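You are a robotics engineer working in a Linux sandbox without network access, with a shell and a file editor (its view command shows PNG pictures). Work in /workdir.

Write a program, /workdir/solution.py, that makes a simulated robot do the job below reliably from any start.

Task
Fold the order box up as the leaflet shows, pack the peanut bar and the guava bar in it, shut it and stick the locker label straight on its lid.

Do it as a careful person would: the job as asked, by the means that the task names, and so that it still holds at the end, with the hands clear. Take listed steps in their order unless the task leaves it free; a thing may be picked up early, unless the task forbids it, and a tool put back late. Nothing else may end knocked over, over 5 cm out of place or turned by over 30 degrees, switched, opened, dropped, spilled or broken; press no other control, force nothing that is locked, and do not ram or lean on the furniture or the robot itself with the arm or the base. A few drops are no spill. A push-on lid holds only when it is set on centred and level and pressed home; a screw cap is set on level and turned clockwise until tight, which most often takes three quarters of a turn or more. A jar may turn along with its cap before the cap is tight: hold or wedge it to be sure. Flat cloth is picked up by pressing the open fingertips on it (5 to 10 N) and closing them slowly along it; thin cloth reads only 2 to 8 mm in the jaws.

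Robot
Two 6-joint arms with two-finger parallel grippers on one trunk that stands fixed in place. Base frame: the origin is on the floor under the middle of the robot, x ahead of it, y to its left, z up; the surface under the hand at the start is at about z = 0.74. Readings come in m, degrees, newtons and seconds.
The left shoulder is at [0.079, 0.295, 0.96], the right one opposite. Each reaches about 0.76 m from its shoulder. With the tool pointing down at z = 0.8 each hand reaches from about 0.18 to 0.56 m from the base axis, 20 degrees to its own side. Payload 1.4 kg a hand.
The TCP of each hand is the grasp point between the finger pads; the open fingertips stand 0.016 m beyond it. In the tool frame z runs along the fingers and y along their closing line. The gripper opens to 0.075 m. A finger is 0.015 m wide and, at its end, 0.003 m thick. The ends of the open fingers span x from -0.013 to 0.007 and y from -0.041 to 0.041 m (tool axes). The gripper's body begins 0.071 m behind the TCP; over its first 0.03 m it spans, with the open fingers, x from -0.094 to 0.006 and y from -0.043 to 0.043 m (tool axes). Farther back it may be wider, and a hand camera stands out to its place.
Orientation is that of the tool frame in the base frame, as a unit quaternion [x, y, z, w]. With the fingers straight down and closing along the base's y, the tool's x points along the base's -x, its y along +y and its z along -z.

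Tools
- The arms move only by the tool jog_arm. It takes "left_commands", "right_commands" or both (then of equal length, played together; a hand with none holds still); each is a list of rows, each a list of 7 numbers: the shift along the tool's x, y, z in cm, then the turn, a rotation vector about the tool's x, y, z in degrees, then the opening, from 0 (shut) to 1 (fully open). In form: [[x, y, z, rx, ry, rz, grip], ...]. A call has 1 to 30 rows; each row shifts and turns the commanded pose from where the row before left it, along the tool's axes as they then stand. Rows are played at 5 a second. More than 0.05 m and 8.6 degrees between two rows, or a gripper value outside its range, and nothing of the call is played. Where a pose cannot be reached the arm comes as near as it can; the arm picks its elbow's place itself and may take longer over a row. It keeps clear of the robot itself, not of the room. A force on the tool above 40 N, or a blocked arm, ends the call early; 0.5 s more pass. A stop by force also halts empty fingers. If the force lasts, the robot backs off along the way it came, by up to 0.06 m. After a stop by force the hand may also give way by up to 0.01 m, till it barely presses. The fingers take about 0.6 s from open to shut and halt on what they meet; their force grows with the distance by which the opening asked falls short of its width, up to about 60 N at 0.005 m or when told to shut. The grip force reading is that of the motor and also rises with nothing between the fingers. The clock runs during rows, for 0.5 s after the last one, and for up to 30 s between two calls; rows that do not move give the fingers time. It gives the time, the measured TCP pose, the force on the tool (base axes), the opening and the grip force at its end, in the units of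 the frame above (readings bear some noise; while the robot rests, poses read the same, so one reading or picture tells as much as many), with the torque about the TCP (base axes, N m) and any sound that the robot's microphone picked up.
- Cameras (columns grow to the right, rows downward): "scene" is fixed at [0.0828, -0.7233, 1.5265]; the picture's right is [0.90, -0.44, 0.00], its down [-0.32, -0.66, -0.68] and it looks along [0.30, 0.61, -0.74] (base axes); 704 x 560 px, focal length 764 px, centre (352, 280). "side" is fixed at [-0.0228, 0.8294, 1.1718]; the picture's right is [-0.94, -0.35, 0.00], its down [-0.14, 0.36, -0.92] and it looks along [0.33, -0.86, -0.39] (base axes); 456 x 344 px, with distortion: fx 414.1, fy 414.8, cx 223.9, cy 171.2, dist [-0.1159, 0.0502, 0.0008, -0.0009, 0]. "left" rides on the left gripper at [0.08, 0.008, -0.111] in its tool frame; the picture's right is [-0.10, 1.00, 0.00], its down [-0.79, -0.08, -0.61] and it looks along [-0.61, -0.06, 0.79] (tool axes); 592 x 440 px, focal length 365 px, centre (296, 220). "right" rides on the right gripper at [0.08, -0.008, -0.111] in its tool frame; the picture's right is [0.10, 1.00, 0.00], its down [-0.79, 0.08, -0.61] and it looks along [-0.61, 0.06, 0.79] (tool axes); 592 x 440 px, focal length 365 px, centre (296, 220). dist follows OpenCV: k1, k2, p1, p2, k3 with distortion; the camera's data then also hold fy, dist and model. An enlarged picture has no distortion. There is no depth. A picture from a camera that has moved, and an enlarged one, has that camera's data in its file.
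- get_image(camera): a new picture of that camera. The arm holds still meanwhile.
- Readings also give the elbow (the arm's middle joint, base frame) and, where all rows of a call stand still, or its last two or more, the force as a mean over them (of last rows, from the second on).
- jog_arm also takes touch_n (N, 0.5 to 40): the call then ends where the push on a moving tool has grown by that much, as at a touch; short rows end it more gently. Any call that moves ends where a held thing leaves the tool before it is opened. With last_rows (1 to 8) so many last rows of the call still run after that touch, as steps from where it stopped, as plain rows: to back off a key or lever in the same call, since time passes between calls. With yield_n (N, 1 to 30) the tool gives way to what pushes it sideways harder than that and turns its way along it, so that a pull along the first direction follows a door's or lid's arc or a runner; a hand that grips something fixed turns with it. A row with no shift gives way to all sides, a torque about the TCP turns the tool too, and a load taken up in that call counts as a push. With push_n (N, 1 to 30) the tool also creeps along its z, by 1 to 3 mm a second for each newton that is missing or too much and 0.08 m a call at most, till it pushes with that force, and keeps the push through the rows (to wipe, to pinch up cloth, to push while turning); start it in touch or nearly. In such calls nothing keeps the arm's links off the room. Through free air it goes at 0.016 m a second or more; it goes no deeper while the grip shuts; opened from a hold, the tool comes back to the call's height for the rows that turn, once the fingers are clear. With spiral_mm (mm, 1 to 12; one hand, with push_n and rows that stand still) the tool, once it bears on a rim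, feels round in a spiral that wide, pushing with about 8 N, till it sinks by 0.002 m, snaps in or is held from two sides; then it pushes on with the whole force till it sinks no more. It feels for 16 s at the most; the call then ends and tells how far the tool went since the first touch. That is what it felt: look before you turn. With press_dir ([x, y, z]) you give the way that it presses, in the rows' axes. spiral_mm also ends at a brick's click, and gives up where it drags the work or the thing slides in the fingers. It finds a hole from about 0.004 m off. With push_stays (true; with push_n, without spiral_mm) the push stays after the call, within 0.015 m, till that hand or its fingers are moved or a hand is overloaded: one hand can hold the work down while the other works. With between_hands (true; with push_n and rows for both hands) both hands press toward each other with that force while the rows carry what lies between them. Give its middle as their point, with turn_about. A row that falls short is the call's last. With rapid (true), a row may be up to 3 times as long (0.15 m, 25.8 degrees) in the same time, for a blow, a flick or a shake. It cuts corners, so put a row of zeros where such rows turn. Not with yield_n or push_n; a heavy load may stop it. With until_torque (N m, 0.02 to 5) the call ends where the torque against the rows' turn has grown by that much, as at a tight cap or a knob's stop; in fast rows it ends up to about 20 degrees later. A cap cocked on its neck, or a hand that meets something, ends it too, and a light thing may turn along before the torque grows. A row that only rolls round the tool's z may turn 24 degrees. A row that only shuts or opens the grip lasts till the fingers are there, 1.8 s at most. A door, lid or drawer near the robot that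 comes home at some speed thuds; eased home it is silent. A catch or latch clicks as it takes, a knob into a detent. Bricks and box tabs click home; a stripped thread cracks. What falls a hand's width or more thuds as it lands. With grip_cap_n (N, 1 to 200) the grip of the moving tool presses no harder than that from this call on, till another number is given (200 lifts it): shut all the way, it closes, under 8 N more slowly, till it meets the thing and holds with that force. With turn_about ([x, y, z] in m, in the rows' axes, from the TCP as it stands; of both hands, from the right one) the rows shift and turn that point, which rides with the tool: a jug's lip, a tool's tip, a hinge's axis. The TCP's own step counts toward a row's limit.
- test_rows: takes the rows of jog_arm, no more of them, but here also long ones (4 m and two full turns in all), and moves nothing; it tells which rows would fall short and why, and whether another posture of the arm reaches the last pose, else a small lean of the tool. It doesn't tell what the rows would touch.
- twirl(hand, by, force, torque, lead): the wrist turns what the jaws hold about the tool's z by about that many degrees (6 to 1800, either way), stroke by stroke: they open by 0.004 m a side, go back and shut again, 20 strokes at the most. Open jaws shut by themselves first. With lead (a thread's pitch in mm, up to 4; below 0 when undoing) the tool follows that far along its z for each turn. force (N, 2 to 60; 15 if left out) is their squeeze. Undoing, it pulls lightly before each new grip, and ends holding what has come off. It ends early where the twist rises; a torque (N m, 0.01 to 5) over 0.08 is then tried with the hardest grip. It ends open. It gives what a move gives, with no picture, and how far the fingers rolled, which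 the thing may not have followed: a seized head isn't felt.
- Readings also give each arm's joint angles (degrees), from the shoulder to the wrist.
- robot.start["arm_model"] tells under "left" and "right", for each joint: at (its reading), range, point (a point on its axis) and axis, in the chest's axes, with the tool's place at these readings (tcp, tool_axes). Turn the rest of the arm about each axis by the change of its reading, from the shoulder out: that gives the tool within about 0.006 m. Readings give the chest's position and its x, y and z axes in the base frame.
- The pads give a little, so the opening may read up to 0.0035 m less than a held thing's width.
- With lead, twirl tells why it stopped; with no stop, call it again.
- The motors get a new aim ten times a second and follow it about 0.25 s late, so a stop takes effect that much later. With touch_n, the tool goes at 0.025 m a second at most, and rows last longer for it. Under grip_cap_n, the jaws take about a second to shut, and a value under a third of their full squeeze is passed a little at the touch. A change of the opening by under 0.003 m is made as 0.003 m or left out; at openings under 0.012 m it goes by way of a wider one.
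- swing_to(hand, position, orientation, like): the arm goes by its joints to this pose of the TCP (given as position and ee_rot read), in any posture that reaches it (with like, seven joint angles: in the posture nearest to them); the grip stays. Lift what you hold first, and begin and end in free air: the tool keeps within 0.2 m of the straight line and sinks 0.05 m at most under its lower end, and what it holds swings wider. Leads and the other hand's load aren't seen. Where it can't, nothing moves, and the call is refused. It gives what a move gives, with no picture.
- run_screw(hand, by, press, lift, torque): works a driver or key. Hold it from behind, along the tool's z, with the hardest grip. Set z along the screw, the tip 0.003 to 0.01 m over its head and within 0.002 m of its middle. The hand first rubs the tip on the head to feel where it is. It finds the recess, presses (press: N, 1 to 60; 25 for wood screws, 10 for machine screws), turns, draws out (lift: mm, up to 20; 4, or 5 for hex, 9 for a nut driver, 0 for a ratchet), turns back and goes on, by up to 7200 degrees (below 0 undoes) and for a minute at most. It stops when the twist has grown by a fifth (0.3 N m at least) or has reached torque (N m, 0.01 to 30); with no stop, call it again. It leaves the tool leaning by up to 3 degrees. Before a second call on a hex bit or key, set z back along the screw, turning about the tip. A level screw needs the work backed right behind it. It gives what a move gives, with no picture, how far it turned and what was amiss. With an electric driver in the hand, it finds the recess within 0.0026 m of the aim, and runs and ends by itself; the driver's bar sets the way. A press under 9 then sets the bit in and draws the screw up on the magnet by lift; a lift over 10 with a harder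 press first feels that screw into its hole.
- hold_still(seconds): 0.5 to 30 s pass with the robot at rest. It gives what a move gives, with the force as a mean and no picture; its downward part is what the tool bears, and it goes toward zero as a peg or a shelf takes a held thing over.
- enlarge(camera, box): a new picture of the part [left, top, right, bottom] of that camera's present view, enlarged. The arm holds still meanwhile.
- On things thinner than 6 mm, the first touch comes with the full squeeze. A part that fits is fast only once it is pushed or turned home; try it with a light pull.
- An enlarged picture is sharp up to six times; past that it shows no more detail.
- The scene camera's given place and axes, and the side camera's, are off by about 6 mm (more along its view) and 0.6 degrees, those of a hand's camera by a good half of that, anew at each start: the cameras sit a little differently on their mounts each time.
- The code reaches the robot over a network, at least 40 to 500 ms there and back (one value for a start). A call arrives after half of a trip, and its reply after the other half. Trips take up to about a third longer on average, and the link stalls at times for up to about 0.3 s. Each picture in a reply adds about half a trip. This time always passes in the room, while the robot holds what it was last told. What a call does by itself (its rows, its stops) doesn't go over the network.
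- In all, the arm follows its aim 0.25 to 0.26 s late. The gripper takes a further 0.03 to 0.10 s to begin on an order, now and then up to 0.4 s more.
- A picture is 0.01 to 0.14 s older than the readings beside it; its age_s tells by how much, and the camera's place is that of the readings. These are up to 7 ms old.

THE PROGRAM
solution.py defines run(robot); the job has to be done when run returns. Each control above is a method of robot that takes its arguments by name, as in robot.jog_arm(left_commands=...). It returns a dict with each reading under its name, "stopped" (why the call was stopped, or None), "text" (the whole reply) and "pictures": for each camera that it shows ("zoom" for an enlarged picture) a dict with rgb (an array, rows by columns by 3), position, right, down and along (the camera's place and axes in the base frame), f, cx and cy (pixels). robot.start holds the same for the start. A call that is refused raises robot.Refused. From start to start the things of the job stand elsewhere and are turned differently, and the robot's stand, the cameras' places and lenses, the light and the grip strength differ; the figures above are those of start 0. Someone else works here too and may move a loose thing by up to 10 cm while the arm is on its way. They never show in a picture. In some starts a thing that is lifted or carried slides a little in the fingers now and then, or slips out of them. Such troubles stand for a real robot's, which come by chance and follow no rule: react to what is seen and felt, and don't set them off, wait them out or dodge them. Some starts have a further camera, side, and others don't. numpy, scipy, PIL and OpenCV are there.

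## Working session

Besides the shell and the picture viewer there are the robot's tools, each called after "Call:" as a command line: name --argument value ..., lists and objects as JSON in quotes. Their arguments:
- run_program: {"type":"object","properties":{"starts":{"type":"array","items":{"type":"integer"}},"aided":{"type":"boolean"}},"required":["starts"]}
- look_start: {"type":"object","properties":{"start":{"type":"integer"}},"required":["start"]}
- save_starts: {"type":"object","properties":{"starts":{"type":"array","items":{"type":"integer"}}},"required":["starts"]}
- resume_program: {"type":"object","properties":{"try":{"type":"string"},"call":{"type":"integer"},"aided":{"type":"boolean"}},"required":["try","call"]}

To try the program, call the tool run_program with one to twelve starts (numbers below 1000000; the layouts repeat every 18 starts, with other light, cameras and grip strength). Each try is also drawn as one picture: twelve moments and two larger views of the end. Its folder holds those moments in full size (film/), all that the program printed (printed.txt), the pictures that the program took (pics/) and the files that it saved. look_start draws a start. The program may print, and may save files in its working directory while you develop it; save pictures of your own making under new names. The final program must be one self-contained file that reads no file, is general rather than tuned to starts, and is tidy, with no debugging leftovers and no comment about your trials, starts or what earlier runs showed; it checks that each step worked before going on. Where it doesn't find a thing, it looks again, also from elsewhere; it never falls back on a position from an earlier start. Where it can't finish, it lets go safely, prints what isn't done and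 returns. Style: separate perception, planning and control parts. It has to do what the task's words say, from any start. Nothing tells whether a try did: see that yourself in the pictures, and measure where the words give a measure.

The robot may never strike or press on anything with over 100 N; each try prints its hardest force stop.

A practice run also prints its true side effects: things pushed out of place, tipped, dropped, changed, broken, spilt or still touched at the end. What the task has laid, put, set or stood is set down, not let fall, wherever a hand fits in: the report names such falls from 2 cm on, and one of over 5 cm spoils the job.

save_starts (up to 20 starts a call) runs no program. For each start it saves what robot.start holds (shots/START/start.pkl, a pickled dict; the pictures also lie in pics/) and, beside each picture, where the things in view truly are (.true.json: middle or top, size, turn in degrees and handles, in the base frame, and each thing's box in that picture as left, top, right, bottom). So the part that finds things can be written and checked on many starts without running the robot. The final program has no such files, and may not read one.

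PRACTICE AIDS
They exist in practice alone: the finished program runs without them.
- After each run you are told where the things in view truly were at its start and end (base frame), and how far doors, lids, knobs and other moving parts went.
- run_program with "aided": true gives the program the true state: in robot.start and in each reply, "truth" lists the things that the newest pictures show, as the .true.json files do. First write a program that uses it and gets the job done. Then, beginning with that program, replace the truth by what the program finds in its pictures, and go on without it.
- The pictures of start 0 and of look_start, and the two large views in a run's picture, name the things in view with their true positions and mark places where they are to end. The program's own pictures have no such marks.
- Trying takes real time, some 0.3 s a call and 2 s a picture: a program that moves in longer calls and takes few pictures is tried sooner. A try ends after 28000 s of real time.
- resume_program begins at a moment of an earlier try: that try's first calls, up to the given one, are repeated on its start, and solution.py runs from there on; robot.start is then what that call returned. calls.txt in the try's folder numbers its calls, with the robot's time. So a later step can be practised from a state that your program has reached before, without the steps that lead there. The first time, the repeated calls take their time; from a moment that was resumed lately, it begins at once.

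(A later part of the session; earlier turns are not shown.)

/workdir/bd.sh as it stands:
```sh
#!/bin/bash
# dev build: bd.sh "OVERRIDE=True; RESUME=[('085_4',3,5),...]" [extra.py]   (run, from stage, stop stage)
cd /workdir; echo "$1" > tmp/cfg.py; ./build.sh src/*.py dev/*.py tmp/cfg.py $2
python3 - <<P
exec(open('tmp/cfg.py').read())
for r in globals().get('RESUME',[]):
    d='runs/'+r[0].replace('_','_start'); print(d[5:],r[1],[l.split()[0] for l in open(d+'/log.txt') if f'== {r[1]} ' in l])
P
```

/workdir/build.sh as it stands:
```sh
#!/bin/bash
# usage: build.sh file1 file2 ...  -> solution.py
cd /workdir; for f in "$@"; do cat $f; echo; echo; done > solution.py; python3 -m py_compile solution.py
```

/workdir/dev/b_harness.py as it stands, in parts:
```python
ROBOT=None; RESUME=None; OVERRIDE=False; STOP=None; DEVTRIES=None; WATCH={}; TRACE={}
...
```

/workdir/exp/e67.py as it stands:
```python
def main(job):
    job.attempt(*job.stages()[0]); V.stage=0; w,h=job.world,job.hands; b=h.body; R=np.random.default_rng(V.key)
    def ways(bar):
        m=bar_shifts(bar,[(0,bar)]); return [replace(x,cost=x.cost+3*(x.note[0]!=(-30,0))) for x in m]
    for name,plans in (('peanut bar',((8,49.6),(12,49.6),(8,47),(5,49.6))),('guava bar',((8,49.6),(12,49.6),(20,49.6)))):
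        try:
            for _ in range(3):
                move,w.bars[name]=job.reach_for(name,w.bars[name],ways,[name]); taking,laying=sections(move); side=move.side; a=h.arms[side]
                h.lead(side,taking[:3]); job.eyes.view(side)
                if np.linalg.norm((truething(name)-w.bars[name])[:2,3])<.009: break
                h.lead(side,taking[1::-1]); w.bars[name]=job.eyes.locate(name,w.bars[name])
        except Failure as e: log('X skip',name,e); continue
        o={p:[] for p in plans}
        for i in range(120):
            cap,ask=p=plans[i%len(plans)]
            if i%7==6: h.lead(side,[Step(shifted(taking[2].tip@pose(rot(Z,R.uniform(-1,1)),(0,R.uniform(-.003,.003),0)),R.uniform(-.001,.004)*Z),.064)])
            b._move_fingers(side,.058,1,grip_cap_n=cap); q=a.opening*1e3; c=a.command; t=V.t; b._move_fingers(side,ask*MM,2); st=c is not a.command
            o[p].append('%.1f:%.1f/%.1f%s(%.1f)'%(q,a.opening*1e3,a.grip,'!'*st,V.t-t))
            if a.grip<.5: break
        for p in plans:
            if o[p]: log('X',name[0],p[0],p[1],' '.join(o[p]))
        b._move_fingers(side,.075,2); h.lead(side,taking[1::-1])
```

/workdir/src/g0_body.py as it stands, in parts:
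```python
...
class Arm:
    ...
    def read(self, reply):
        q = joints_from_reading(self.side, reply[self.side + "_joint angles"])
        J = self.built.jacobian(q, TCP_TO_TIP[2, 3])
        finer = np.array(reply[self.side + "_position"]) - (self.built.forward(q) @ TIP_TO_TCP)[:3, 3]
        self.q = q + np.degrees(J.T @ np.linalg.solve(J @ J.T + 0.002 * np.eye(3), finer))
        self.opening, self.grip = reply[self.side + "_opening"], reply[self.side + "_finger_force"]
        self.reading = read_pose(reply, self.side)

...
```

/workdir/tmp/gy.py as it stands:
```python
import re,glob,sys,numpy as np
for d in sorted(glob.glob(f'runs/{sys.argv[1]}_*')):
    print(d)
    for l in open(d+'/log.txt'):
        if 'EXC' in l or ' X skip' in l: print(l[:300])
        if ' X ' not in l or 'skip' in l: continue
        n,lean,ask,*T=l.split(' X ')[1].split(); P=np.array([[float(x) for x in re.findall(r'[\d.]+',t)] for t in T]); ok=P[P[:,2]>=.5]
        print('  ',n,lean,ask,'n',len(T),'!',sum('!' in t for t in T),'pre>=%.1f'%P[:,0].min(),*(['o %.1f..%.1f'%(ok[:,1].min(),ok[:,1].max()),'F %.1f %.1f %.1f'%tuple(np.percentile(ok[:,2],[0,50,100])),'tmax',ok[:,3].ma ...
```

Call:
run_program --starts '[110,116,126,128,131,118]' --aided true

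```text
start 110: the program ran to its end; ended at 144 s after 123 calls; force stops 0; side effects: ob guava broken; picture: runs/116_start110/film.png
truly, at the start (base frame, m): order box middle [0.505, -0.015, 0.741], turned 50.0 degrees; peanut bar middle [0.351, 0.287, 0.748], turned -108.0 degrees; order box inside top [0.502, -0.013, 0.743], turned 50.0 degrees; guava bar middle [0.509, 0.317, 0.748], turned 155.0 degrees; locker label middle [0.495, -0.291, 0.815], turned -90.0 degrees; order box left back ear middle [0.367, -0.049, 0.741], turned to 0.0 degrees (shut 90.0, open 0.0); order box tuck flap middle [0.314, 0.146, 0.741], turned to -0.0 degrees (shut 90.0, open 0.0); order box left lid wing middle [0.308, 0.016, 0.741], turned to 0.0 degrees (shut 90.0, open 0.0); order box right lid wing middle [0.441, 0.174, 0.741], turned to 0.0 degrees (shut 90.0, open 0.0); order box left wall top middle [0.405, -0.134, 0.741], turned to 0.0 degrees (shut 90.0, open 0.0); order box lid middle [0.376, 0.094, 0.741], turned to -0.0 degrees (shut 90.0, open 0.0); order box left inner wall middle [0.385, -0.158, 0.741], turned to 0.0 degrees (shut 90.0, open 0.0); order box left outer wall middle [0.426, -0.109, 0.741], turned to -0.0 degrees (shut 90.0, open 0.0); order box back wall middle [0.44, 0.04, 0.741], turned to -0.0 degrees (shut 90.0, open 0.0); order box right back ear middle [0.515, 0.127, 0.741], turned to 0.0 degrees (shut 90.0, open 0.0); order box left front ear middle [0.495, -0.157, 0.741], turned to -0.0 degrees (shut 90.0, open 0.0)
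truly, at the end (base frame, m): order box middle [0.505, -0.015, 0.741], turned 50.0 degrees; peanut bar middle [0.352, 0.287, 0.748], turned -108.0 degrees; order box inside top [0.502, -0.013, 0.743], turned 50.0 degrees; guava bar middle [0.556, 0.239, 0.748], turned 156.0 degrees; locker label middle [0.495, -0.291, 0.815], turned -90.0 degrees; order box right back ear middle [0.515, 0.127, 0.741], turned to 0.0 degrees (shut 90.0, open 0.0); order box right lid wing middle [0.441, 0.174, 0.741], turned to 0.0 degrees (shut 90.0, open 0.0); order box right inner wall middle [0.625, 0.127, 0.741], turned to 0.0 degrees (shut 90.0, open 0.0); order box right wall top middle [0.605, 0.103, 0.741], turned to 0.0 degrees (shut 90.0, open 0.0); order box right outer wall middle [0.584, 0.078, 0.741], turned to -0.0 degrees (shut 90.0, open 0.0); order box back wall middle [0.44, 0.04, 0.741], turned to -0.0 degrees (shut 90.0, open 0.0); order box lid middle [0.376, 0.094, 0.741], turned to -0.0 degrees (shut 90.0, open 0.0); order box left inner wall middle [0.385, -0.158, 0.741], turned to 0.0 degrees (shut 90.0, open 0.0); order box right front ear middle [0.643, 0.018, 0.741], turned to -0.0 degrees (shut 90.0, open 0.0); order box left wall top middle [0.405, -0.134, 0.741], turned to 0.0 degrees (shut 90.0, open 0.0); order box tuck flap middle [0.314, 0.146, 0.741], turned to -0.0 degrees (shut 90.0, open 0.0)
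truly, parts that move: order box left back ear turns from 90 (shut) to 0 (open) degrees: 0 at the start, 0 to 0 on the way, 0 at the end; order box tuck flap turns from 90 (shut) to 0 (open) degrees: -0 at the start, -0 to -0 on the way, -0 at the end; order box left lid wing turns from 90 (shut) to 0 (open) degrees: 0 at the start, 0 to 0 on the way, 0 at the end; order box right lid wing turns from 90 (shut) to 0 (open) degrees: 0 at the start, 0 to 0 on the way, 0 at the end; order box left wall top turns from 90 (shut) to 0 (open) degrees: 0 at the start, 0 to 0 on the way, 0 at the end; order box lid turns from 90 (shut) to 0 (open) degrees: -0 at the start, -0 to -0 on the way, -0 at the end; order box left inner wall turns from 90 (shut) to 0 (open) degrees: 0 at the start, 0 to 0 on the way, 0 at the end; order box left outer wall turns from 90 (shut) to 0 (open) degrees: -0 at the start, -0 to -0 on the way, -0 at the end

start 116: the program ran to its end; ended at 451 s after 287 calls; force stops 0; side effects: ob candy broken; ob guava broken; picture: runs/116_start116/film.png
truly, at the start (base frame, m): order box middle [0.255, 0.04, 0.741], turned -97.0 degrees; peanut bar middle [0.293, 0.349, 0.748], turned -24.0 degrees; order box inside top [0.259, 0.039, 0.743], turned -97.0 degrees; guava bar middle [0.476, 0.243, 0.748], turned 57.0 degrees; locker label middle [0.448, -0.336, 0.815], turned -70.0 degrees; order box left inner wall middle [0.278, 0.225, 0.741], turned to 0.0 degrees (shut 90.0, open 0.0); order box left wall top middle [0.274, 0.193, 0.741], turned to 0.0 degrees (shut 90.0, open 0.0); order box right outer wall middle [0.24, -0.082, 0.741], turned to -0.0 degrees (shut 90.0, open 0.0); order box right back ear middle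 [0.324, -0.085, 0.741], turned to 0.0 degrees (shut 90.0, open 0.0); order box left outer wall middle [0.27, 0.161, 0.741], turned to -0.0 degrees (shut 90.0, open 0.0); order box right wall top middle [0.236, -0.114, 0.741], turned to 0.0 degrees (shut 90.0, open 0.0); order box left back ear middle [0.353, 0.143, 0.741], turned to 0.0 degrees (shut 90.0, open 0.0); order box back wall middle [0.34, 0.029, 0.741], turned to -0.0 degrees (shut 90.0, open 0.0); order box right inner wall middle [0.232, -0.146, 0.741], turned to 0.0 degrees (shut 90.0, open 0.0); order box right front ear middle [0.157, -0.064, 0.741], turned to -0.0 degrees (shut 90.0, open 0.0); order box left front ear middle [0.186, 0.164, 0.741], turned to -0.0 degrees (shut 90.0, open 0.0)
truly, at the end (base frame, m): order box middle [0.255, 0.04, 0.741], turned -97.0 degrees; peanut bar middle [0.292, 0.351, 0.748], turned -24.0 degrees; order box inside top [0.259, 0.039, 0.743], turned -97.0 degrees; guava bar middle [0.481, 0.242, 0.748], turned 58.0 degrees; locker label middle [0.448, -0.336, 0.815], turned -70.0 degrees; order box left lid wing middle [0.437, 0.121, 0.741], turned to 0.0 degrees (shut 90.0, open 0.0); order box left back ear middle [0.353, 0.143, 0.741], turned to 0.0 degrees (shut 90.0, open 0.0); order box left inner wall middle [0.278, 0.225, 0.741], turned to 0.0 degrees (shut 90.0, open 0.0); order box left wall top middle [0.274, 0.193, 0.741], turned to 0.0 degrees (shut 90.0, open 0.0); order box right inner wall middle [0.232, -0.146, 0.741], turned to 0.0 degrees (shut 90.0, open 0.0); order box left outer wall middle [0.27, 0.161, 0.741], turned to -0.0 degrees (shut 90.0, open 0.0); order box right wall top middle [0.236, -0.114, 0.741], turned to 0.0 degrees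 (shut 90.0, open 0.0); order box right outer wall middle [0.24, -0.082, 0.741], turned to -0.0 degrees (shut 90.0, open 0.0); order box right back ear middle [0.324, -0.085, 0.741], turned to 0.0 degrees (shut 90.0, open 0.0); order box right front ear middle [0.157, -0.064, 0.741], turned to -0.0 degrees (shut 90.0, open 0.0); order box lid middle [0.423, 0.019, 0.741], turned to -0.0 degrees (shut 90.0, open 0.0)
truly, parts that move: order box left inner wall turns from 90 (shut) to 0 (open) degrees: 0 at the start, 0 to 0 on the way, 0 at the end; order box left wall top turns from 90 (shut) to 0 (open) degrees: 0 at the start, 0 to 0 on the way, 0 at the end; order box right outer wall turns from 90 (shut) to 0 (open) degrees: -0 at the start, -0 to -0 on the way, -0 at the end; order box right back ear turns from 90 (shut) to 0 (open) degrees: 0 at the start, 0 to 0 on the way, 0 at the end; order box left outer wall turns from 90 (shut) to 0 (open) degrees: -0 at the start, -0 to -0 on the way, -0 at the end; order box right wall top turns from 90 (shut) to 0 (open) degrees: 0 at the start, 0 to 0 on the way, 0 at the end; order box left back ear turns from 90 (shut) to 0 (open) degrees: 0 at the start, 0 to 0 on the way, 0 at the end; order box back wall turns from 90 (shut) to 0 (open) degrees: -0 at the start, -0 to -0 on the way, -0 at the end

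start 126: the program ran to its end; ended at 620 s after 458 calls; force stops 0; side effects: ob candy broken; picture: runs/116_start126/film.png
truly, at the start (base frame, m): order box middle [0.346, 0.009, 0.741], turned -71.0 degrees; peanut bar middle [0.411, 0.255, 0.748], turned 12.0 degrees; order box inside top [0.35, 0.01, 0.743], turned -71.0 degrees; guava bar middle [0.297, 0.344, 0.748], turned -157.0 degrees; locker label middle [0.269, -0.398, 0.815], turned -74.0 degrees; order box right front ear middle [0.303, -0.127, 0.741], turned to -0.0 degrees (shut 90.0, open 0.0); order box left inner wall middle [0.286, 0.185, 0.741], turned to 0.0 degrees (shut 90.0, open 0.0); order box left wall top middle [0.296, 0.155, 0.741], turned to 0.0 degrees (shut 90.0, open 0.0); order box right outer wall middle [0.386, -0.107, 0.741], turned to -0.0 degrees (shut 90.0, open 0.0); order box left back ear middle [0.389, 0.144, 0.741], turned to 0.0 degrees (shut 90.0, open 0.0); order box right wall top middle [0.396, -0.138, 0.741], turned to 0.0 degrees (shut 90.0, open 0.0); order box left outer wall middle [0.306, 0.124, 0.741], turned to -0.0 degrees (shut 90.0, open 0.0); order box front wall middle [0.265, -0.019, 0.741], turned to 0.0 degrees (shut 90.0, open 0.0); order box right inner wall middle [0.406, -0.168, 0.741], turned to 0.0 degrees (shut 90.0, open 0.0); order box left lid wing middle [0.474, 0.161, 0.741], turned to 0.0 degrees (shut 90.0, open 0.0); order box right back ear middle [0.463, -0.073, 0.741], turned to 0.0 degrees (shut 90.0, open 0.0)
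truly, at the end (base frame, m): order box middle [0.346, 0.009, 0.741], turned -71.0 degrees; peanut bar middle [0.415, 0.248, 0.748], turned 11.0 degrees; order box inside top [0.35, 0.01, 0.743], turned -71.0 degrees; guava bar middle [0.299, 0.333, 0.748], turned -159.0 degrees; locker label middle [0.269, -0.398, 0.815], turned -74.0 degrees; order box left inner wall middle [0.286, 0.185, 0.741], turned to 0.0 degrees (shut 90.0, open 0.0); label feeder middle [0.326, -0.382, 0.777], turned -74.0 degrees; order box right inner wall middle [0.406, -0.168, 0.741], turned to 0.0 degrees (shut 90.0, open 0.0); order box right wall top middle [0.396, -0.138, 0.741], turned to 0.0 degrees (shut 90.0, open 0.0); order box left wall top middle [0.296, 0.155, 0.741], turned to 0.0 degrees (shut 90.0, open 0.0); order box right outer wall middle [0.386, -0.107, 0.741], turned to -0.0 degrees (shut 90.0, open 0.0); order box right front ear middle [0.303, -0.127, 0.741], turned to -0.0 degrees (shut 90.0, open 0.0); order box left outer wall middle [0.306, 0.124, 0.741], turned to -0.0 degrees (shut 90.0, open 0.0); order box left back ear middle [0.389, 0.144, 0.741], turned to 0.0 degrees (shut 90.0, open 0.0); order box right back ear middle [0.463, -0.073, 0.741], turned to 0.0 degrees (shut 90.0, open 0.0); order box left lid wing middle [0.474, 0.161, 0.741], turned to 0.0 degrees (shut 90.0, open 0.0)
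truly, parts that move: order box right front ear turns from 90 (shut) to 0 (open) degrees: -0 at the start, -0 to -0 on the way, -0 at the end; order box left inner wall turns from 90 (shut) to 0 (open) degrees: 0 at the start, 0 to 0 on the way, 0 at the end; order box left wall top turns from 90 (shut) to 0 (open) degrees: 0 at the start, 0 to 0 on the way, 0 at the end; order box right outer wall turns from 90 (shut) to 0 (open) degrees: -0 at the start, -0 to -0 on the way, -0 at the end; order box left back ear turns from 90 (shut) to 0 (open) degrees: 0 at the start, 0 to 0 on the way, 0 at the end; order box right wall top turns from 90 (shut) to 0 (open) degrees: 0 at the start, 0 to 0 on the way, 0 at the end; order box left outer wall turns from 90 (shut) to 0 (open) degrees: -0 at the start, -0 to -0 on the way, -0 at the end; order box front wall turns from 90 (shut) to 0 (open) degrees: 0 at the start, 0 to 0 on the way, 0 at the end

start 128: the program ran to its end; ended at 166 s after 131 calls; force stops 0; side effects: ob guava broken; picture: runs/116_start128/film.png
truly, at the start (base frame, m): order box middle [0.505, -0.015, 0.741], turned 50.0 degrees; peanut bar middle [0.351, 0.287, 0.748], turned -108.0 degrees; order box inside top [0.502, -0.013, 0.743], turned 50.0 degrees; guava bar middle [0.509, 0.317, 0.748], turned 155.0 degrees; locker label middle [0.495, -0.291, 0.815], turned -90.0 degrees; order box left back ear middle [0.367, -0.049, 0.741], turned to 0.0 degrees (shut 90.0, open 0.0); order box left lid wing middle [0.308, 0.016, 0.741], turned to 0.0 degrees (shut 90.0, open 0.0); order box left wall top middle [0.405, -0.134, 0.741], turned to 0.0 degrees (shut 90.0, open 0.0); order box left inner wall middle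 [0.385, -0.158, 0.741], turned to 0.0 degrees (shut 90.0, open 0.0); order box left outer wall middle [0.426, -0.109, 0.741], turned to -0.0 degrees (shut 90.0, open 0.0); order box tuck flap middle [0.314, 0.146, 0.741], turned to -0.0 degrees (shut 90.0, open 0.0); order box back wall middle [0.44, 0.04, 0.741], turned to -0.0 degrees (shut 90.0, open 0.0); order box lid middle [0.376, 0.094, 0.741], turned to -0.0 degrees (shut 90.0, open 0.0); order box left front ear middle [0.495, -0.157, 0.741], turned to -0.0 degrees (shut 90.0, open 0.0); order box right lid wing middle [0.441, 0.174, 0.741], turned to 0.0 degrees (shut 90.0, open 0.0); order box front wall middle [0.57, -0.07, 0.741], turned to 0.0 degrees (shut 90.0, open 0.0)
truly, at the end (base frame, m): order box middle [0.505, -0.015, 0.741], turned 50.0 degrees; peanut bar middle [0.351, 0.286, 0.748], turned -108.0 degrees; order box inside top [0.502, -0.013, 0.743], turned 50.0 degrees; guava bar middle [0.511, 0.318, 0.748], turned 155.0 degrees; locker label middle [0.495, -0.291, 0.815], turned -90.0 degrees; order box right lid wing middle [0.441, 0.174, 0.741], turned to 0.0 degrees (shut 90.0, open 0.0); order box right back ear middle [0.515, 0.127, 0.741], turned to 0.0 degrees (shut 90.0, open 0.0); order box right inner wall middle [0.625, 0.128, 0.741], turned to 0.0 degrees (shut 90.0, open 0.0); order box left inner wall middle [0.385, -0.158, 0.741], turned to 0.0 degrees (shut 90.0, open 0.0); order box right wall top middle [0.605, 0.103, 0.741], turned to 0.0 degrees (shut 90.0, open 0.0); order box lid middle [0.376, 0.094, 0.741], turned to -0.0 degrees (shut 90.0, open 0.0); order box right outer wall middle [0.584, 0.079, 0.741], turned to -0.0 degrees (shut 90.0, open 0.0);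 order box tuck flap middle [0.314, 0.146, 0.741], turned to -0.0 degrees (shut 90.0, open 0.0); order box left wall top middle [0.405, -0.134, 0.741], turned to 0.0 degrees (shut 90.0, open 0.0); order box left outer wall middle [0.426, -0.109, 0.741], turned to -0.0 degrees (shut 90.0, open 0.0); label feeder middle [0.555, -0.291, 0.777], turned -90.0 degrees
truly, parts that move: order box left back ear turns from 90 (shut) to 0 (open) degrees: 0 at the start, 0 to 0 on the way, 0 at the end; order box left lid wing turns from 90 (shut) to 0 (open) degrees: 0 at the start, 0 to 0 on the way, 0 at the end; order box left wall top turns from 90 (shut) to 0 (open) degrees: 0 at the start, 0 to 0 on the way, 0 at the end; order box left inner wall turns from 90 (shut) to 0 (open) degrees: 0 at the start, 0 to 0 on the way, 0 at the end; order box left outer wall turns from 90 (shut) to 0 (open) degrees: -0 at the start, -0 to -0 on the way, -0 at the end; order box tuck flap turns from 90 (shut) to 0 (open) degrees: -0 at the start, -0 to -0 on the way, -0 at the end; order box back wall turns from 90 (shut) to 0 (open) degrees: -0 at the start, -0 to -0 on the way, -0 at the end; order box lid turns from 90 (shut) to 0 (open) degrees: -0 at the start, -0 to -0 on the way, -0 at the end

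start 131: the program ran to its end; ended at 470 s after 386 calls; force stops 0; side effects: ob candy broken; picture: runs/116_start131/film.png
truly, at the start (base frame, m): order box middle [0.343, 0.112, 0.741], turned -90.0 degrees; peanut bar middle [0.304, 0.381, 0.748], turned -28.0 degrees; order box inside top [0.347, 0.112, 0.743], turned -90.0 degrees; guava bar middle [0.4, 0.425, 0.748], turned -176.0 degrees; locker label middle [0.49, -0.283, 0.815], turned -78.0 degrees; order box right front ear middle [0.259, -0.003, 0.741], turned to -0.0 degrees (shut 90.0, open 0.0); order box left inner wall middle [0.341, 0.299, 0.741], turned to 0.0 degrees (shut 90.0, open 0.0); order box left wall top middle [0.341, 0.267, 0.741], turned to 0.0 degrees (shut 90.0, open 0.0); order box right outer wall middle [0.344, -0.01, 0.741], turned to -0.0 degrees (shut 90.0, open 0.0); order box left outer wall middle [0.342, 0.235, 0.741], turned to -0.0 degrees (shut 90.0, open 0.0); order box right wall top middle [0.344, -0.043, 0.741], turned to 0.0 degrees (shut 90.0, open 0.0); order box front wall middle [0.257, 0.112, 0.741], turned to 0.0 degrees (shut 90.0, open 0.0); order box left front ear middle [0.258, 0.226, 0.741], turned to -0.0 degrees (shut 90.0, open 0.0); order box right inner wall middle [0.344, -0.074, 0.741], turned to 0.0 degrees (shut 90.0, open 0.0); order box left back ear middle [0.426, 0.228, 0.741], turned to 0.0 degrees (shut 90.0, open 0.0); order box right back ear middle [0.428, -0.002, 0.741], turned to 0.0 degrees (shut 90.0, open 0.0)
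truly, at the end (base frame, m): order box middle [0.343, 0.112, 0.741], turned -90.0 degrees; peanut bar middle [0.305, 0.381, 0.748], turned -28.0 degrees; order box inside top [0.347, 0.112, 0.743], turned -90.0 degrees; guava bar middle [0.398, 0.427, 0.748], turned -177.0 degrees; locker label middle [0.49, -0.283, 0.815], turned -78.0 degrees; order box left inner wall middle [0.341, 0.299, 0.741], turned to 0.0 degrees (shut 90.0, open 0.0); order box left wall top middle [0.341, 0.267, 0.741], turned to 0.0 degrees (shut 90.0, open 0.0); order box left back ear middle [0.426, 0.228, 0.741], turned to 0.0 degrees (shut 90.0, open 0.0); order box left outer wall middle [0.342, 0.235, 0.741], turned to -0.0 degrees (shut 90.0, open 0.0); label feeder middle [0.549, -0.271, 0.777], turned -78.0 degrees; order box left lid wing middle [0.512, 0.217, 0.741], turned to 0.0 degrees (shut 90.0, open 0.0); order box left front ear middle [0.258, 0.226, 0.741], turned to -0.0 degrees (shut 90.0, open 0.0); order box right inner wall middle [0.344, -0.074, 0.741], turned to 0.0 degrees (shut 90.0, open 0.0); order box right wall top middle [0.344, -0.043, 0.741], turned to 0.0 degrees (shut 90.0, open 0.0); order box right outer wall middle [0.344, -0.01, 0.741], turned to -0.0 degrees (shut 90.0, open 0.0); order box right back ear middle [0.428, -0.002, 0.741], turned to 0.0 degrees (shut 90.0, open 0.0)
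truly, parts that move: order box right front ear turns from 90 (shut) to 0 (open) degrees: -0 at the start, -0 to -0 on the way, -0 at the end; order box left inner wall turns from 90 (shut) to 0 (open) degrees: 0 at the start, 0 to 0 on the way, 0 at the end; order box left wall top turns from 90 (shut) to 0 (open) degrees: 0 at the start, 0 to 0 on the way, 0 at the end; order box right outer wall turns from 90 (shut) to 0 (open) degrees: -0 at the start, -0 to -0 on the way, -0 at the end; order box left outer wall turns from 90 (shut) to 0 (open) degrees: -0 at the start, -0 to -0 on the way, -0 at the end; order box right wall top turns from 90 (shut) to 0 (open) degrees: 0 at the start, 0 to 0 on the way, 0 at the end; order box front wall turns from 90 (shut) to 0 (open) degrees: 0 at the start, 0 to 0 on the way, 0 at the end; order box left front ear turns from 90 (shut) to 0 (open) degrees: -0 at the start, -0 to -0 on the way, -0 at the end

start 118: the program ran to its end; ended at 595 s after 449 calls; force stops 0; side effects: ob candy broken; picture: runs/116_start118/film.png
truly, at the start (base frame, m): order box middle [0.33, 0.119, 0.741], turned -85.0 degrees; peanut bar middle [0.372, 0.364, 0.748], turned -136.0 degrees; order box inside top [0.334, 0.12, 0.743], turned -85.0 degrees; guava bar middle [0.349, 0.477, 0.748], turned -62.0 degrees; locker label middle [0.383, -0.28, 0.815], turned -60.0 degrees; order box left wall top middle [0.316, 0.274, 0.742], turned to 0.0 degrees (shut 90.0, open 0.0); order box right front ear middle [0.255, -0.002, 0.742], turned to 0.0 degrees (shut 90.0, open 0.0); order box left inner wall middle [0.314, 0.305, 0.742], turned to 0.0 degrees (shut 90.0, open 0.0); order box left outer wall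 middle [0.319, 0.241, 0.742], turned to -0.0 degrees (shut 90.0, open 0.0); order box left front ear middle [0.236, 0.227, 0.742], turned to -0.0 degrees (shut 90.0, open 0.0); order box right outer wall middle [0.34, -0.003, 0.742], turned to 0.0 degrees (shut 90.0, open 0.0); order box front wall middle [0.245, 0.112, 0.742], turned to 0.0 degrees (shut 90.0, open 0.0); order box right wall top middle [0.343, -0.035, 0.742], turned to 0.0 degrees (shut 90.0, open 0.0); order box left back ear middle [0.404, 0.241, 0.742], turned to 0.0 degrees (shut 90.0, open 0.0); order box right inner wall middle [0.345, -0.067, 0.742], turned to 0.0 degrees (shut 90.0, open 0.0); order box right back ear middle [0.423, 0.012, 0.741], turned to 0.0 degrees (shut 90.0, open 0.0)
truly, at the end (base frame, m): order box middle [0.328, 0.116, 0.741], turned -84.0 degrees; peanut bar middle [0.371, 0.36, 0.748], turned -137.0 degrees; order box inside top [0.332, 0.117, 0.743], turned -84.0 degrees; guava bar middle [0.35, 0.481, 0.748], turned -62.0 degrees; locker label middle [0.383, -0.28, 0.815], turned -60.0 degrees; label feeder middle [0.435, -0.249, 0.777], turned -60.0 degrees; order box left inner wall middle [0.309, 0.302, 0.741], turned to -0.0 degrees (shut 90.0, open 0.0); order box left wall top middle [0.313, 0.27, 0.741], turned to -0.0 degrees (shut 90.0, open 0.0); order box left outer wall middle [0.316, 0.238, 0.741], turned to 0.0 degrees (shut 90.0, open 0.0); order box left back ear middle [0.401, 0.239, 0.742], turned to 0.0 degrees (shut 90.0, open 0.0); order box right inner wall middle [0.347, -0.07, 0.742], turned to -0.0 degrees (shut 90.0, open 0.0); order box left lid wing middle [0.487, 0.236, 0.742], turned to 0.0 degrees (shut 90.0, open 0.0); order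 box left front ear middle [0.233, 0.222, 0.741], turned to -0.0 degrees (shut 90.0, open 0.0); order box right wall top middle [0.344, -0.038, 0.742], turned to -0.0 degrees (shut 90.0, open 0.0); order box right outer wall middle [0.341, -0.006, 0.742], turned to 0.0 degrees (shut 90.0, open 0.0); order box right back ear middle [0.424, 0.01, 0.742], turned to 0.0 degrees (shut 90.0, open 0.0)
truly, parts that move: order box left wall top turns from 90 (shut) to 0 (open) degrees: 0 at the start, 0 to 0 on the way, -0 at the end; order box right front ear turns from 90 (shut) to 0 (open) degrees: 0 at the start, 0 to 0 on the way, 0 at the end; order box left inner wall turns from 90 (shut) to 0 (open) degrees: 0 at the start, 0 to 0 on the way, -0 at the end; order box left outer wall turns from 90 (shut) to 0 (open) degrees: -0 at the start, -0 to -0 on the way, 0 at the end; order box left front ear turns from 90 (shut) to 0 (open) degrees: -0 at the start, -0 to -0 on the way, -0 at the end; order box right outer wall turns from 90 (shut) to 0 (open) degrees: 0 at the start, 0 to 0 on the way, 0 at the end; order box front wall turns from 90 (shut) to 0 (open) degrees: 0 at the start, 0 to 0 on the way, 0 at the end; order box right wall top turns from 90 (shut) to 0 (open) degrees: 0 at the start, 0 to 0 on the way, -0 at the end
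```

```bash
cd /workdir; python3 tmp/gy.py 116 | cut -c1-170; grep -h " X g 8\| X g 20" runs/116_start126/log.txt | cut -c1-900
```

```text
runs/116_start110
   p 8 49.6 n 3 ! 0 pre>=57.8 o 49.1..49.4 F 1.4 1.4 18.1 tmax 1.5 
   p 12 49.6 n 3 ! 0 pre>=57.5 o 48.9..49.4 F 0.6 1.3 1.4 tmax 1.7 
   p 8 47 n 3 ! 0 pre>=57.8 o 47.5..47.8 F 6.3 6.9 7.2 tmax 1.8 
   p 5 49.6 n 3 ! 0 pre>=57.2 o 48.9..48.9 F 1.4 1.8 2.1 tmax 1.3 DENT 57.8:50.8/0.1(1.3)
   g 8 49.6 n 1 ! 0 pre>=59.1 o 50.2..50.2 F 3.6 3.6 3.6 tmax 1.4 
   g 12 49.6 n 1 ! 0 pre>=58.1 o 50.0..50.0 F 4.1 4.1 4.1 tmax 1.1 
   g 20 49.6 n 1 ! 0 pre>=58.1 DENT 58.1:49.7/0.1(1.7)
runs/116_start116
   p 8 49.6 n 6 ! 1 pre>=56.9 o 49.9..49.9 F 4.9 6.2 6.7 tmax 2.1 DENT 57.3:49.5/0.0!(2.3)
   p 12 49.6 n 5 ! 0 pre>=57.7 o 49.9..50.3 F 5.1 5.4 5.9 tmax 2.2 
   p 8 47 n 5 ! 0 pre>=57.3 o 49.1..49.9 F 6.2 6.4 9.3 tmax 2.2 
   p 5 49.6 n 5 ! 0 pre>=57.3 o 49.9..50.3 F 5.4 5.8 7.4 tmax 2.0 
   g 8 49.6 n 25 ! 9 pre>=56.9 o 49.1..50.3 F 3.0 4.2 7.0 tmax 2.3 
   g 12 49.6 n 25 ! 3 pre>=57.7 o 49.5..50.3 F 3.0 4.1 4.8 tmax 2.3 
   g 20 49.6 n 25 ! 24 pre>=56.9 o 49.1..49.9 F 4.0 6.3 6.8 tmax 2.1 DENT 57.7:49.5/0.1!(1.7)
runs/116_start118
   p 8 49.6 n 14 ! 5 pre>=57.1 o 49.3..50.2 F 5.1 5.9 9.3 tmax 2.2 DENT 58.0:51.0/0.1(1.5)
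   p 12 49.6 n 13 ! 1 pre>=57.7 o 49.6..50.2 F 4.3 5.6 6.8 tmax 2.2 
   p 8 47 n 13 ! 0 pre>=57.7 o 49.6..50.2 F 4.8 5.6 7.3 tmax 2.3 
   p 5 49.6 n 13 ! 2 pre>=57.1 o 45.5..50.2 F 4.9 5.9 32.1 tmax 2.0 
   g 8 49.6 n 40 ! 22 pre>=57.1 o 48.1..50.2 F 2.5 4.5 9.6 tmax 2.2 
   g 12 49.6 n 40 ! 22 pre>=57.7 o 49.3..50.2 F 2.9 4.2 5.8 tmax 2.1 
   g 20 49.6 n 40 ! 24 pre>=57.4 o 48.7..49.9 F 2.9 4.2 6.1 tmax 2.0 
runs/116_start126
   p 8 49.6 n 13 ! 1 pre>=56.8 o 49.8..50.2 F 5.6 6.7 8.5 tmax 2.0 DENT 57.1:49.8/0.1!(2.1)
   p 12 49.6 n 12 ! 0 pre>=57.8 o 49.8..50.2 F 5.4 6.2 7.6 tmax 1.8 
   p 8 47 n 12 ! 0 pre>=57.1 o 49.5..50.2 F 5.5 6.5 10.2 tmax 1.8 
   p 5 49.6 n 12 ! 2 pre>=57.1 o 49.5..50.8 F 3.5 6.0 9.0 tmax 2.2 
   g 8 49.6 n 40 ! 11 pre>=56.8 o 48.8..50.2 F 3.8 5.2 8.6 tmax 2.4 
   g 12 49.6 n 40 ! 12 pre>=57.4 o 49.5..50.2 F 3.8 4.9 6.4 tmax 2.3 
   g 20 49.6 n 40 ! 5 pre>=57.4 o 49.8..50.2 F 4.1 5.0 5.8 tmax 2.0 
runs/116_start128
   p 8 49.6 n 6 ! 1 pre>=57.3 o 49.8..50.4 F 4.9 5.6 6.6 tmax 1.6 DENT 57.3:49.8/0.1!(1.9)
   p 12 49.6 n 5 ! 0 pre>=58.0 o 50.1..50.4 F 4.8 5.2 5.6 tmax 1.4 
   p 8 47 n 5 ! 0 pre>=57.3 o 50.0..50.4 F 5.2 6.1 6.3 tmax 1.7 
   p 5 49.6 n 5 ! 0 pre>=58.0 o 49.8..50.3 F 5.1 5.9 6.9 tmax 1.7 
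   g 8 49.6 n 2 ! 1 pre>=56.8 o 49.0..50.0 F 4.5 6.2 7.8 tmax 1.7 
   g 12 49.6 n 2 ! 0 pre>=58.0 o 49.8..49.8 F 4.4 4.5 4.5 tmax 1.4 
   g 20 49.6 n 2 ! 2 pre>=58.0 o 49.1..49.1 F 7.0 7.0 7.0 tmax 1.3 DENT 58.0:49.6/0.1!(1.2)
runs/116_start131
   p 8 49.6 n 6 ! 1 pre>=57.0 o 49.5..50.1 F 4.9 5.2 8.3 tmax 1.8 
   p 12 49.6 n 6 ! 1 pre>=57.7 o 49.9..50.1 F 4.8 5.1 5.6 tmax 1.2 DENT 58.4:49.0/0.1!(1.5)
   p 8 47 n 5 ! 0 pre>=57.3 o 49.0..50.1 F 5.0 7.6 9.5 tmax 1.9 
   p 5 49.6 n 5 ! 2 pre>=58.0 o 49.7..50.1 F 4.8 5.2 7.5 tmax 2.1 
   g 8 49.6 n 40 ! 12 pre>=57.0 o 48.8..50.1 F 3.2 4.2 7.5 tmax 1.9 
   g 12 49.6 n 40 ! 17 pre>=57.5 o 49.0..49.9 F 3.1 4.1 6.7 tmax 2.0 
   g 20 49.6 n 40 ! 36 pre>=56.8 o 49.0..49.5 F 5.0 6.2 7.1 tmax 1.8 
453 613s X g 8 49.6 58.7:49.8/4.9(1.8) 57.8:49.8/5.5(1.6) 56.8:48.8/8.6!(1.8) 57.8:49.8/4.5(1.5) 57.8:49.8/5.7(1.6) 57.8:49.5/6.4(1.7) 57.8:49.8/5.4(1.3) 58.1:50.2/4.3(1.6) 57.8:49.8/4.8(1.6) 56.8:49.5/6.0(1.4) 57.8:49.5/6.6!(1.5) 58.1:49.5/5.9!(1.5) 57.8:50.2/5.0(1.7) 58.1:50.2/4.2(1.5) 57.8:49.8/4.8(1.7) 57.8:49.8/4.9(1.5) 56.8:49.5/5.8(1.3) 57.8:49.5/6.5(1.8) 58.1:49.8/4.7(1.8) 57.8:49.8/4.6!(1.5) 57.8:49.8/5.6!(1.4) 57.8:49.5/6.0!(1.6) 57.8:49.8/5.1(1.6) 57.1:48.8/8.0!(2.0) 58.1:49.8/4.9(1.4) 57.8:49.8/4.7(1.4) 57.8:49.8/4.8(1.3) 57.8:49.8/5.8(1.5) 58.1:49.8/5.8!(2.4) 58.1:49.8/5.2(1.8) 56.8:49.5/6.0(1.3) 57.8:49.8/5.0!(1.5) 57.8:49.8/5.0!(1.6) 57.8:49.8/3.8(1.5) 57.8:49.8/4.6!(1.6) 57.8:49.8/5.3(1.6) 58.1:49.5/6.2(1.8) 59.7:49.5/5.7(1.4) 57.8:49.8/4.8(1.4) 57.8:49.8/5.1(1.5)
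453 613s X g 20 49.6 57.8:49.8/5.1(1.6) 57.8:49.8/4.5(1.4) 57.8:49.8/5.3(1.7) 57.8:49.8/4.7(1.6) 57.8:49.8/4.7(1.3) 58.1:49.8/4.5(1.8) 58.4:50.2/4.1(1.4) 58.1:49.8/4.6(1.4) 57.8:49.8/4.9(1.3) 57.8:49.8/5.1(1.5) 57.8:50.2/4.5(1.3) 57.8:49.8/5.1(1.3) 58.1:50.2/5.0(1.7) 57.8:49.8/4.9(1.4) 57.8:49.8/5.5(1.6) 57.8:49.8/5.2(1.4) 57.8:49.8/5.8(1.6) 58.1:50.2/4.6(1.4) 57.8:49.8/5.0!(2.0) 57.8:49.8/5.2!(1.4) 57.8:49.8/4.9(1.5) 57.4:49.8/5.1(1.5) 57.8:50.2/4.9(1.4) 57.8:50.2/4.9(1.4) 57.8:49.8/4.9(1.7) 57.8:49.8/5.4(1.3) 57.8:49.8/5.1(1.3) 58.1:50.2/4.9(1.4) 57.8:50.2/4.7(1.4) 57.8:49.8/4.6(1.6) 57.8:49.8/5.4!(1.6) 57.8:49.8/5.7!(1.5) 57.8:49.8/4.3(1.3) 57.8:49.8/5.0!(1.4) 57.8:49.8/5.0(1.7) 57.8:50.2/4.4(1.4) 57.8:49.8/5.1(1.5) 57.8:49.8/5.5(1.4) 57.8:49.8/5.2(1.3) 57.4:49.8/5.2(1.6)
```

```bash
cd /workdir
python3 - <<'E'
s=open('/workdir/exp/e67.py').read()
a=s.index("    for name,plans in"); b=s.index("        try:")
s=s[:a]+"    P=[((8,47),),((5,47),),((5,48),)][{116:0,126:1,131:2,118:0,128:1,120:2}[int(os.getcwd().split('start')[-1]) if 'start' in os.getcwd() else KEYS(ROBOT)]]\n    for name,plans in (('peanut bar',P),('guava bar',P)):\n"+s[b:]
s=s.replace("range(120)","range(250)")
open('/workdir/exp/e68.py','w').write(s)
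E
cat dev/d_tests.py; grep -h "key" runs/116_start*/log.txt | head; python3 - <<'E'
import pickle,glob
for d in sorted(glob.glob('/workdir/runs/116_*')):
    L=pickle.load(open(d+'/looks.pkl','rb'))['looks']; print(d, L[0]['views'][0]['run'] if L else None)
E
```

```text
NOSIDE=None; SABOTAGE=None
def start_key(): return int(round(ROBOT.start['left_position'][0]*1e4)) if not hasattr(V,'key') else V.key
@patch(Eyes,'__init__')
def _(old,s,h):
    old(s,h); V.key=start_key()
    if NOSIDE and NOSIDE(V.key): s.fixed.pop('side',None); log('NOSIDE')
@patch(Hands,'lead')
def _(old,s,side,steps):
    if SABOTAGE and V.stage==19 and SABOTAGE(V.key) and not s.planner.setbacks and any(x.dwell>5 for x in steps): raise Failure('SABOTAGE')
    return old(s,side,steps)
/workdir/runs/116_start110 116_start110
/workdir/runs/116_start116 116_start116
/workdir/runs/116_start118 116_start118
/workdir/runs/116_start126 116_start126
/workdir/runs/116_start128 116_start128
/workdir/runs/116_start131 116_start131
```

```bash
cd /workdir && ./bd.sh "TRIES=3" exp/e68.py
```

```text
(no output)
```

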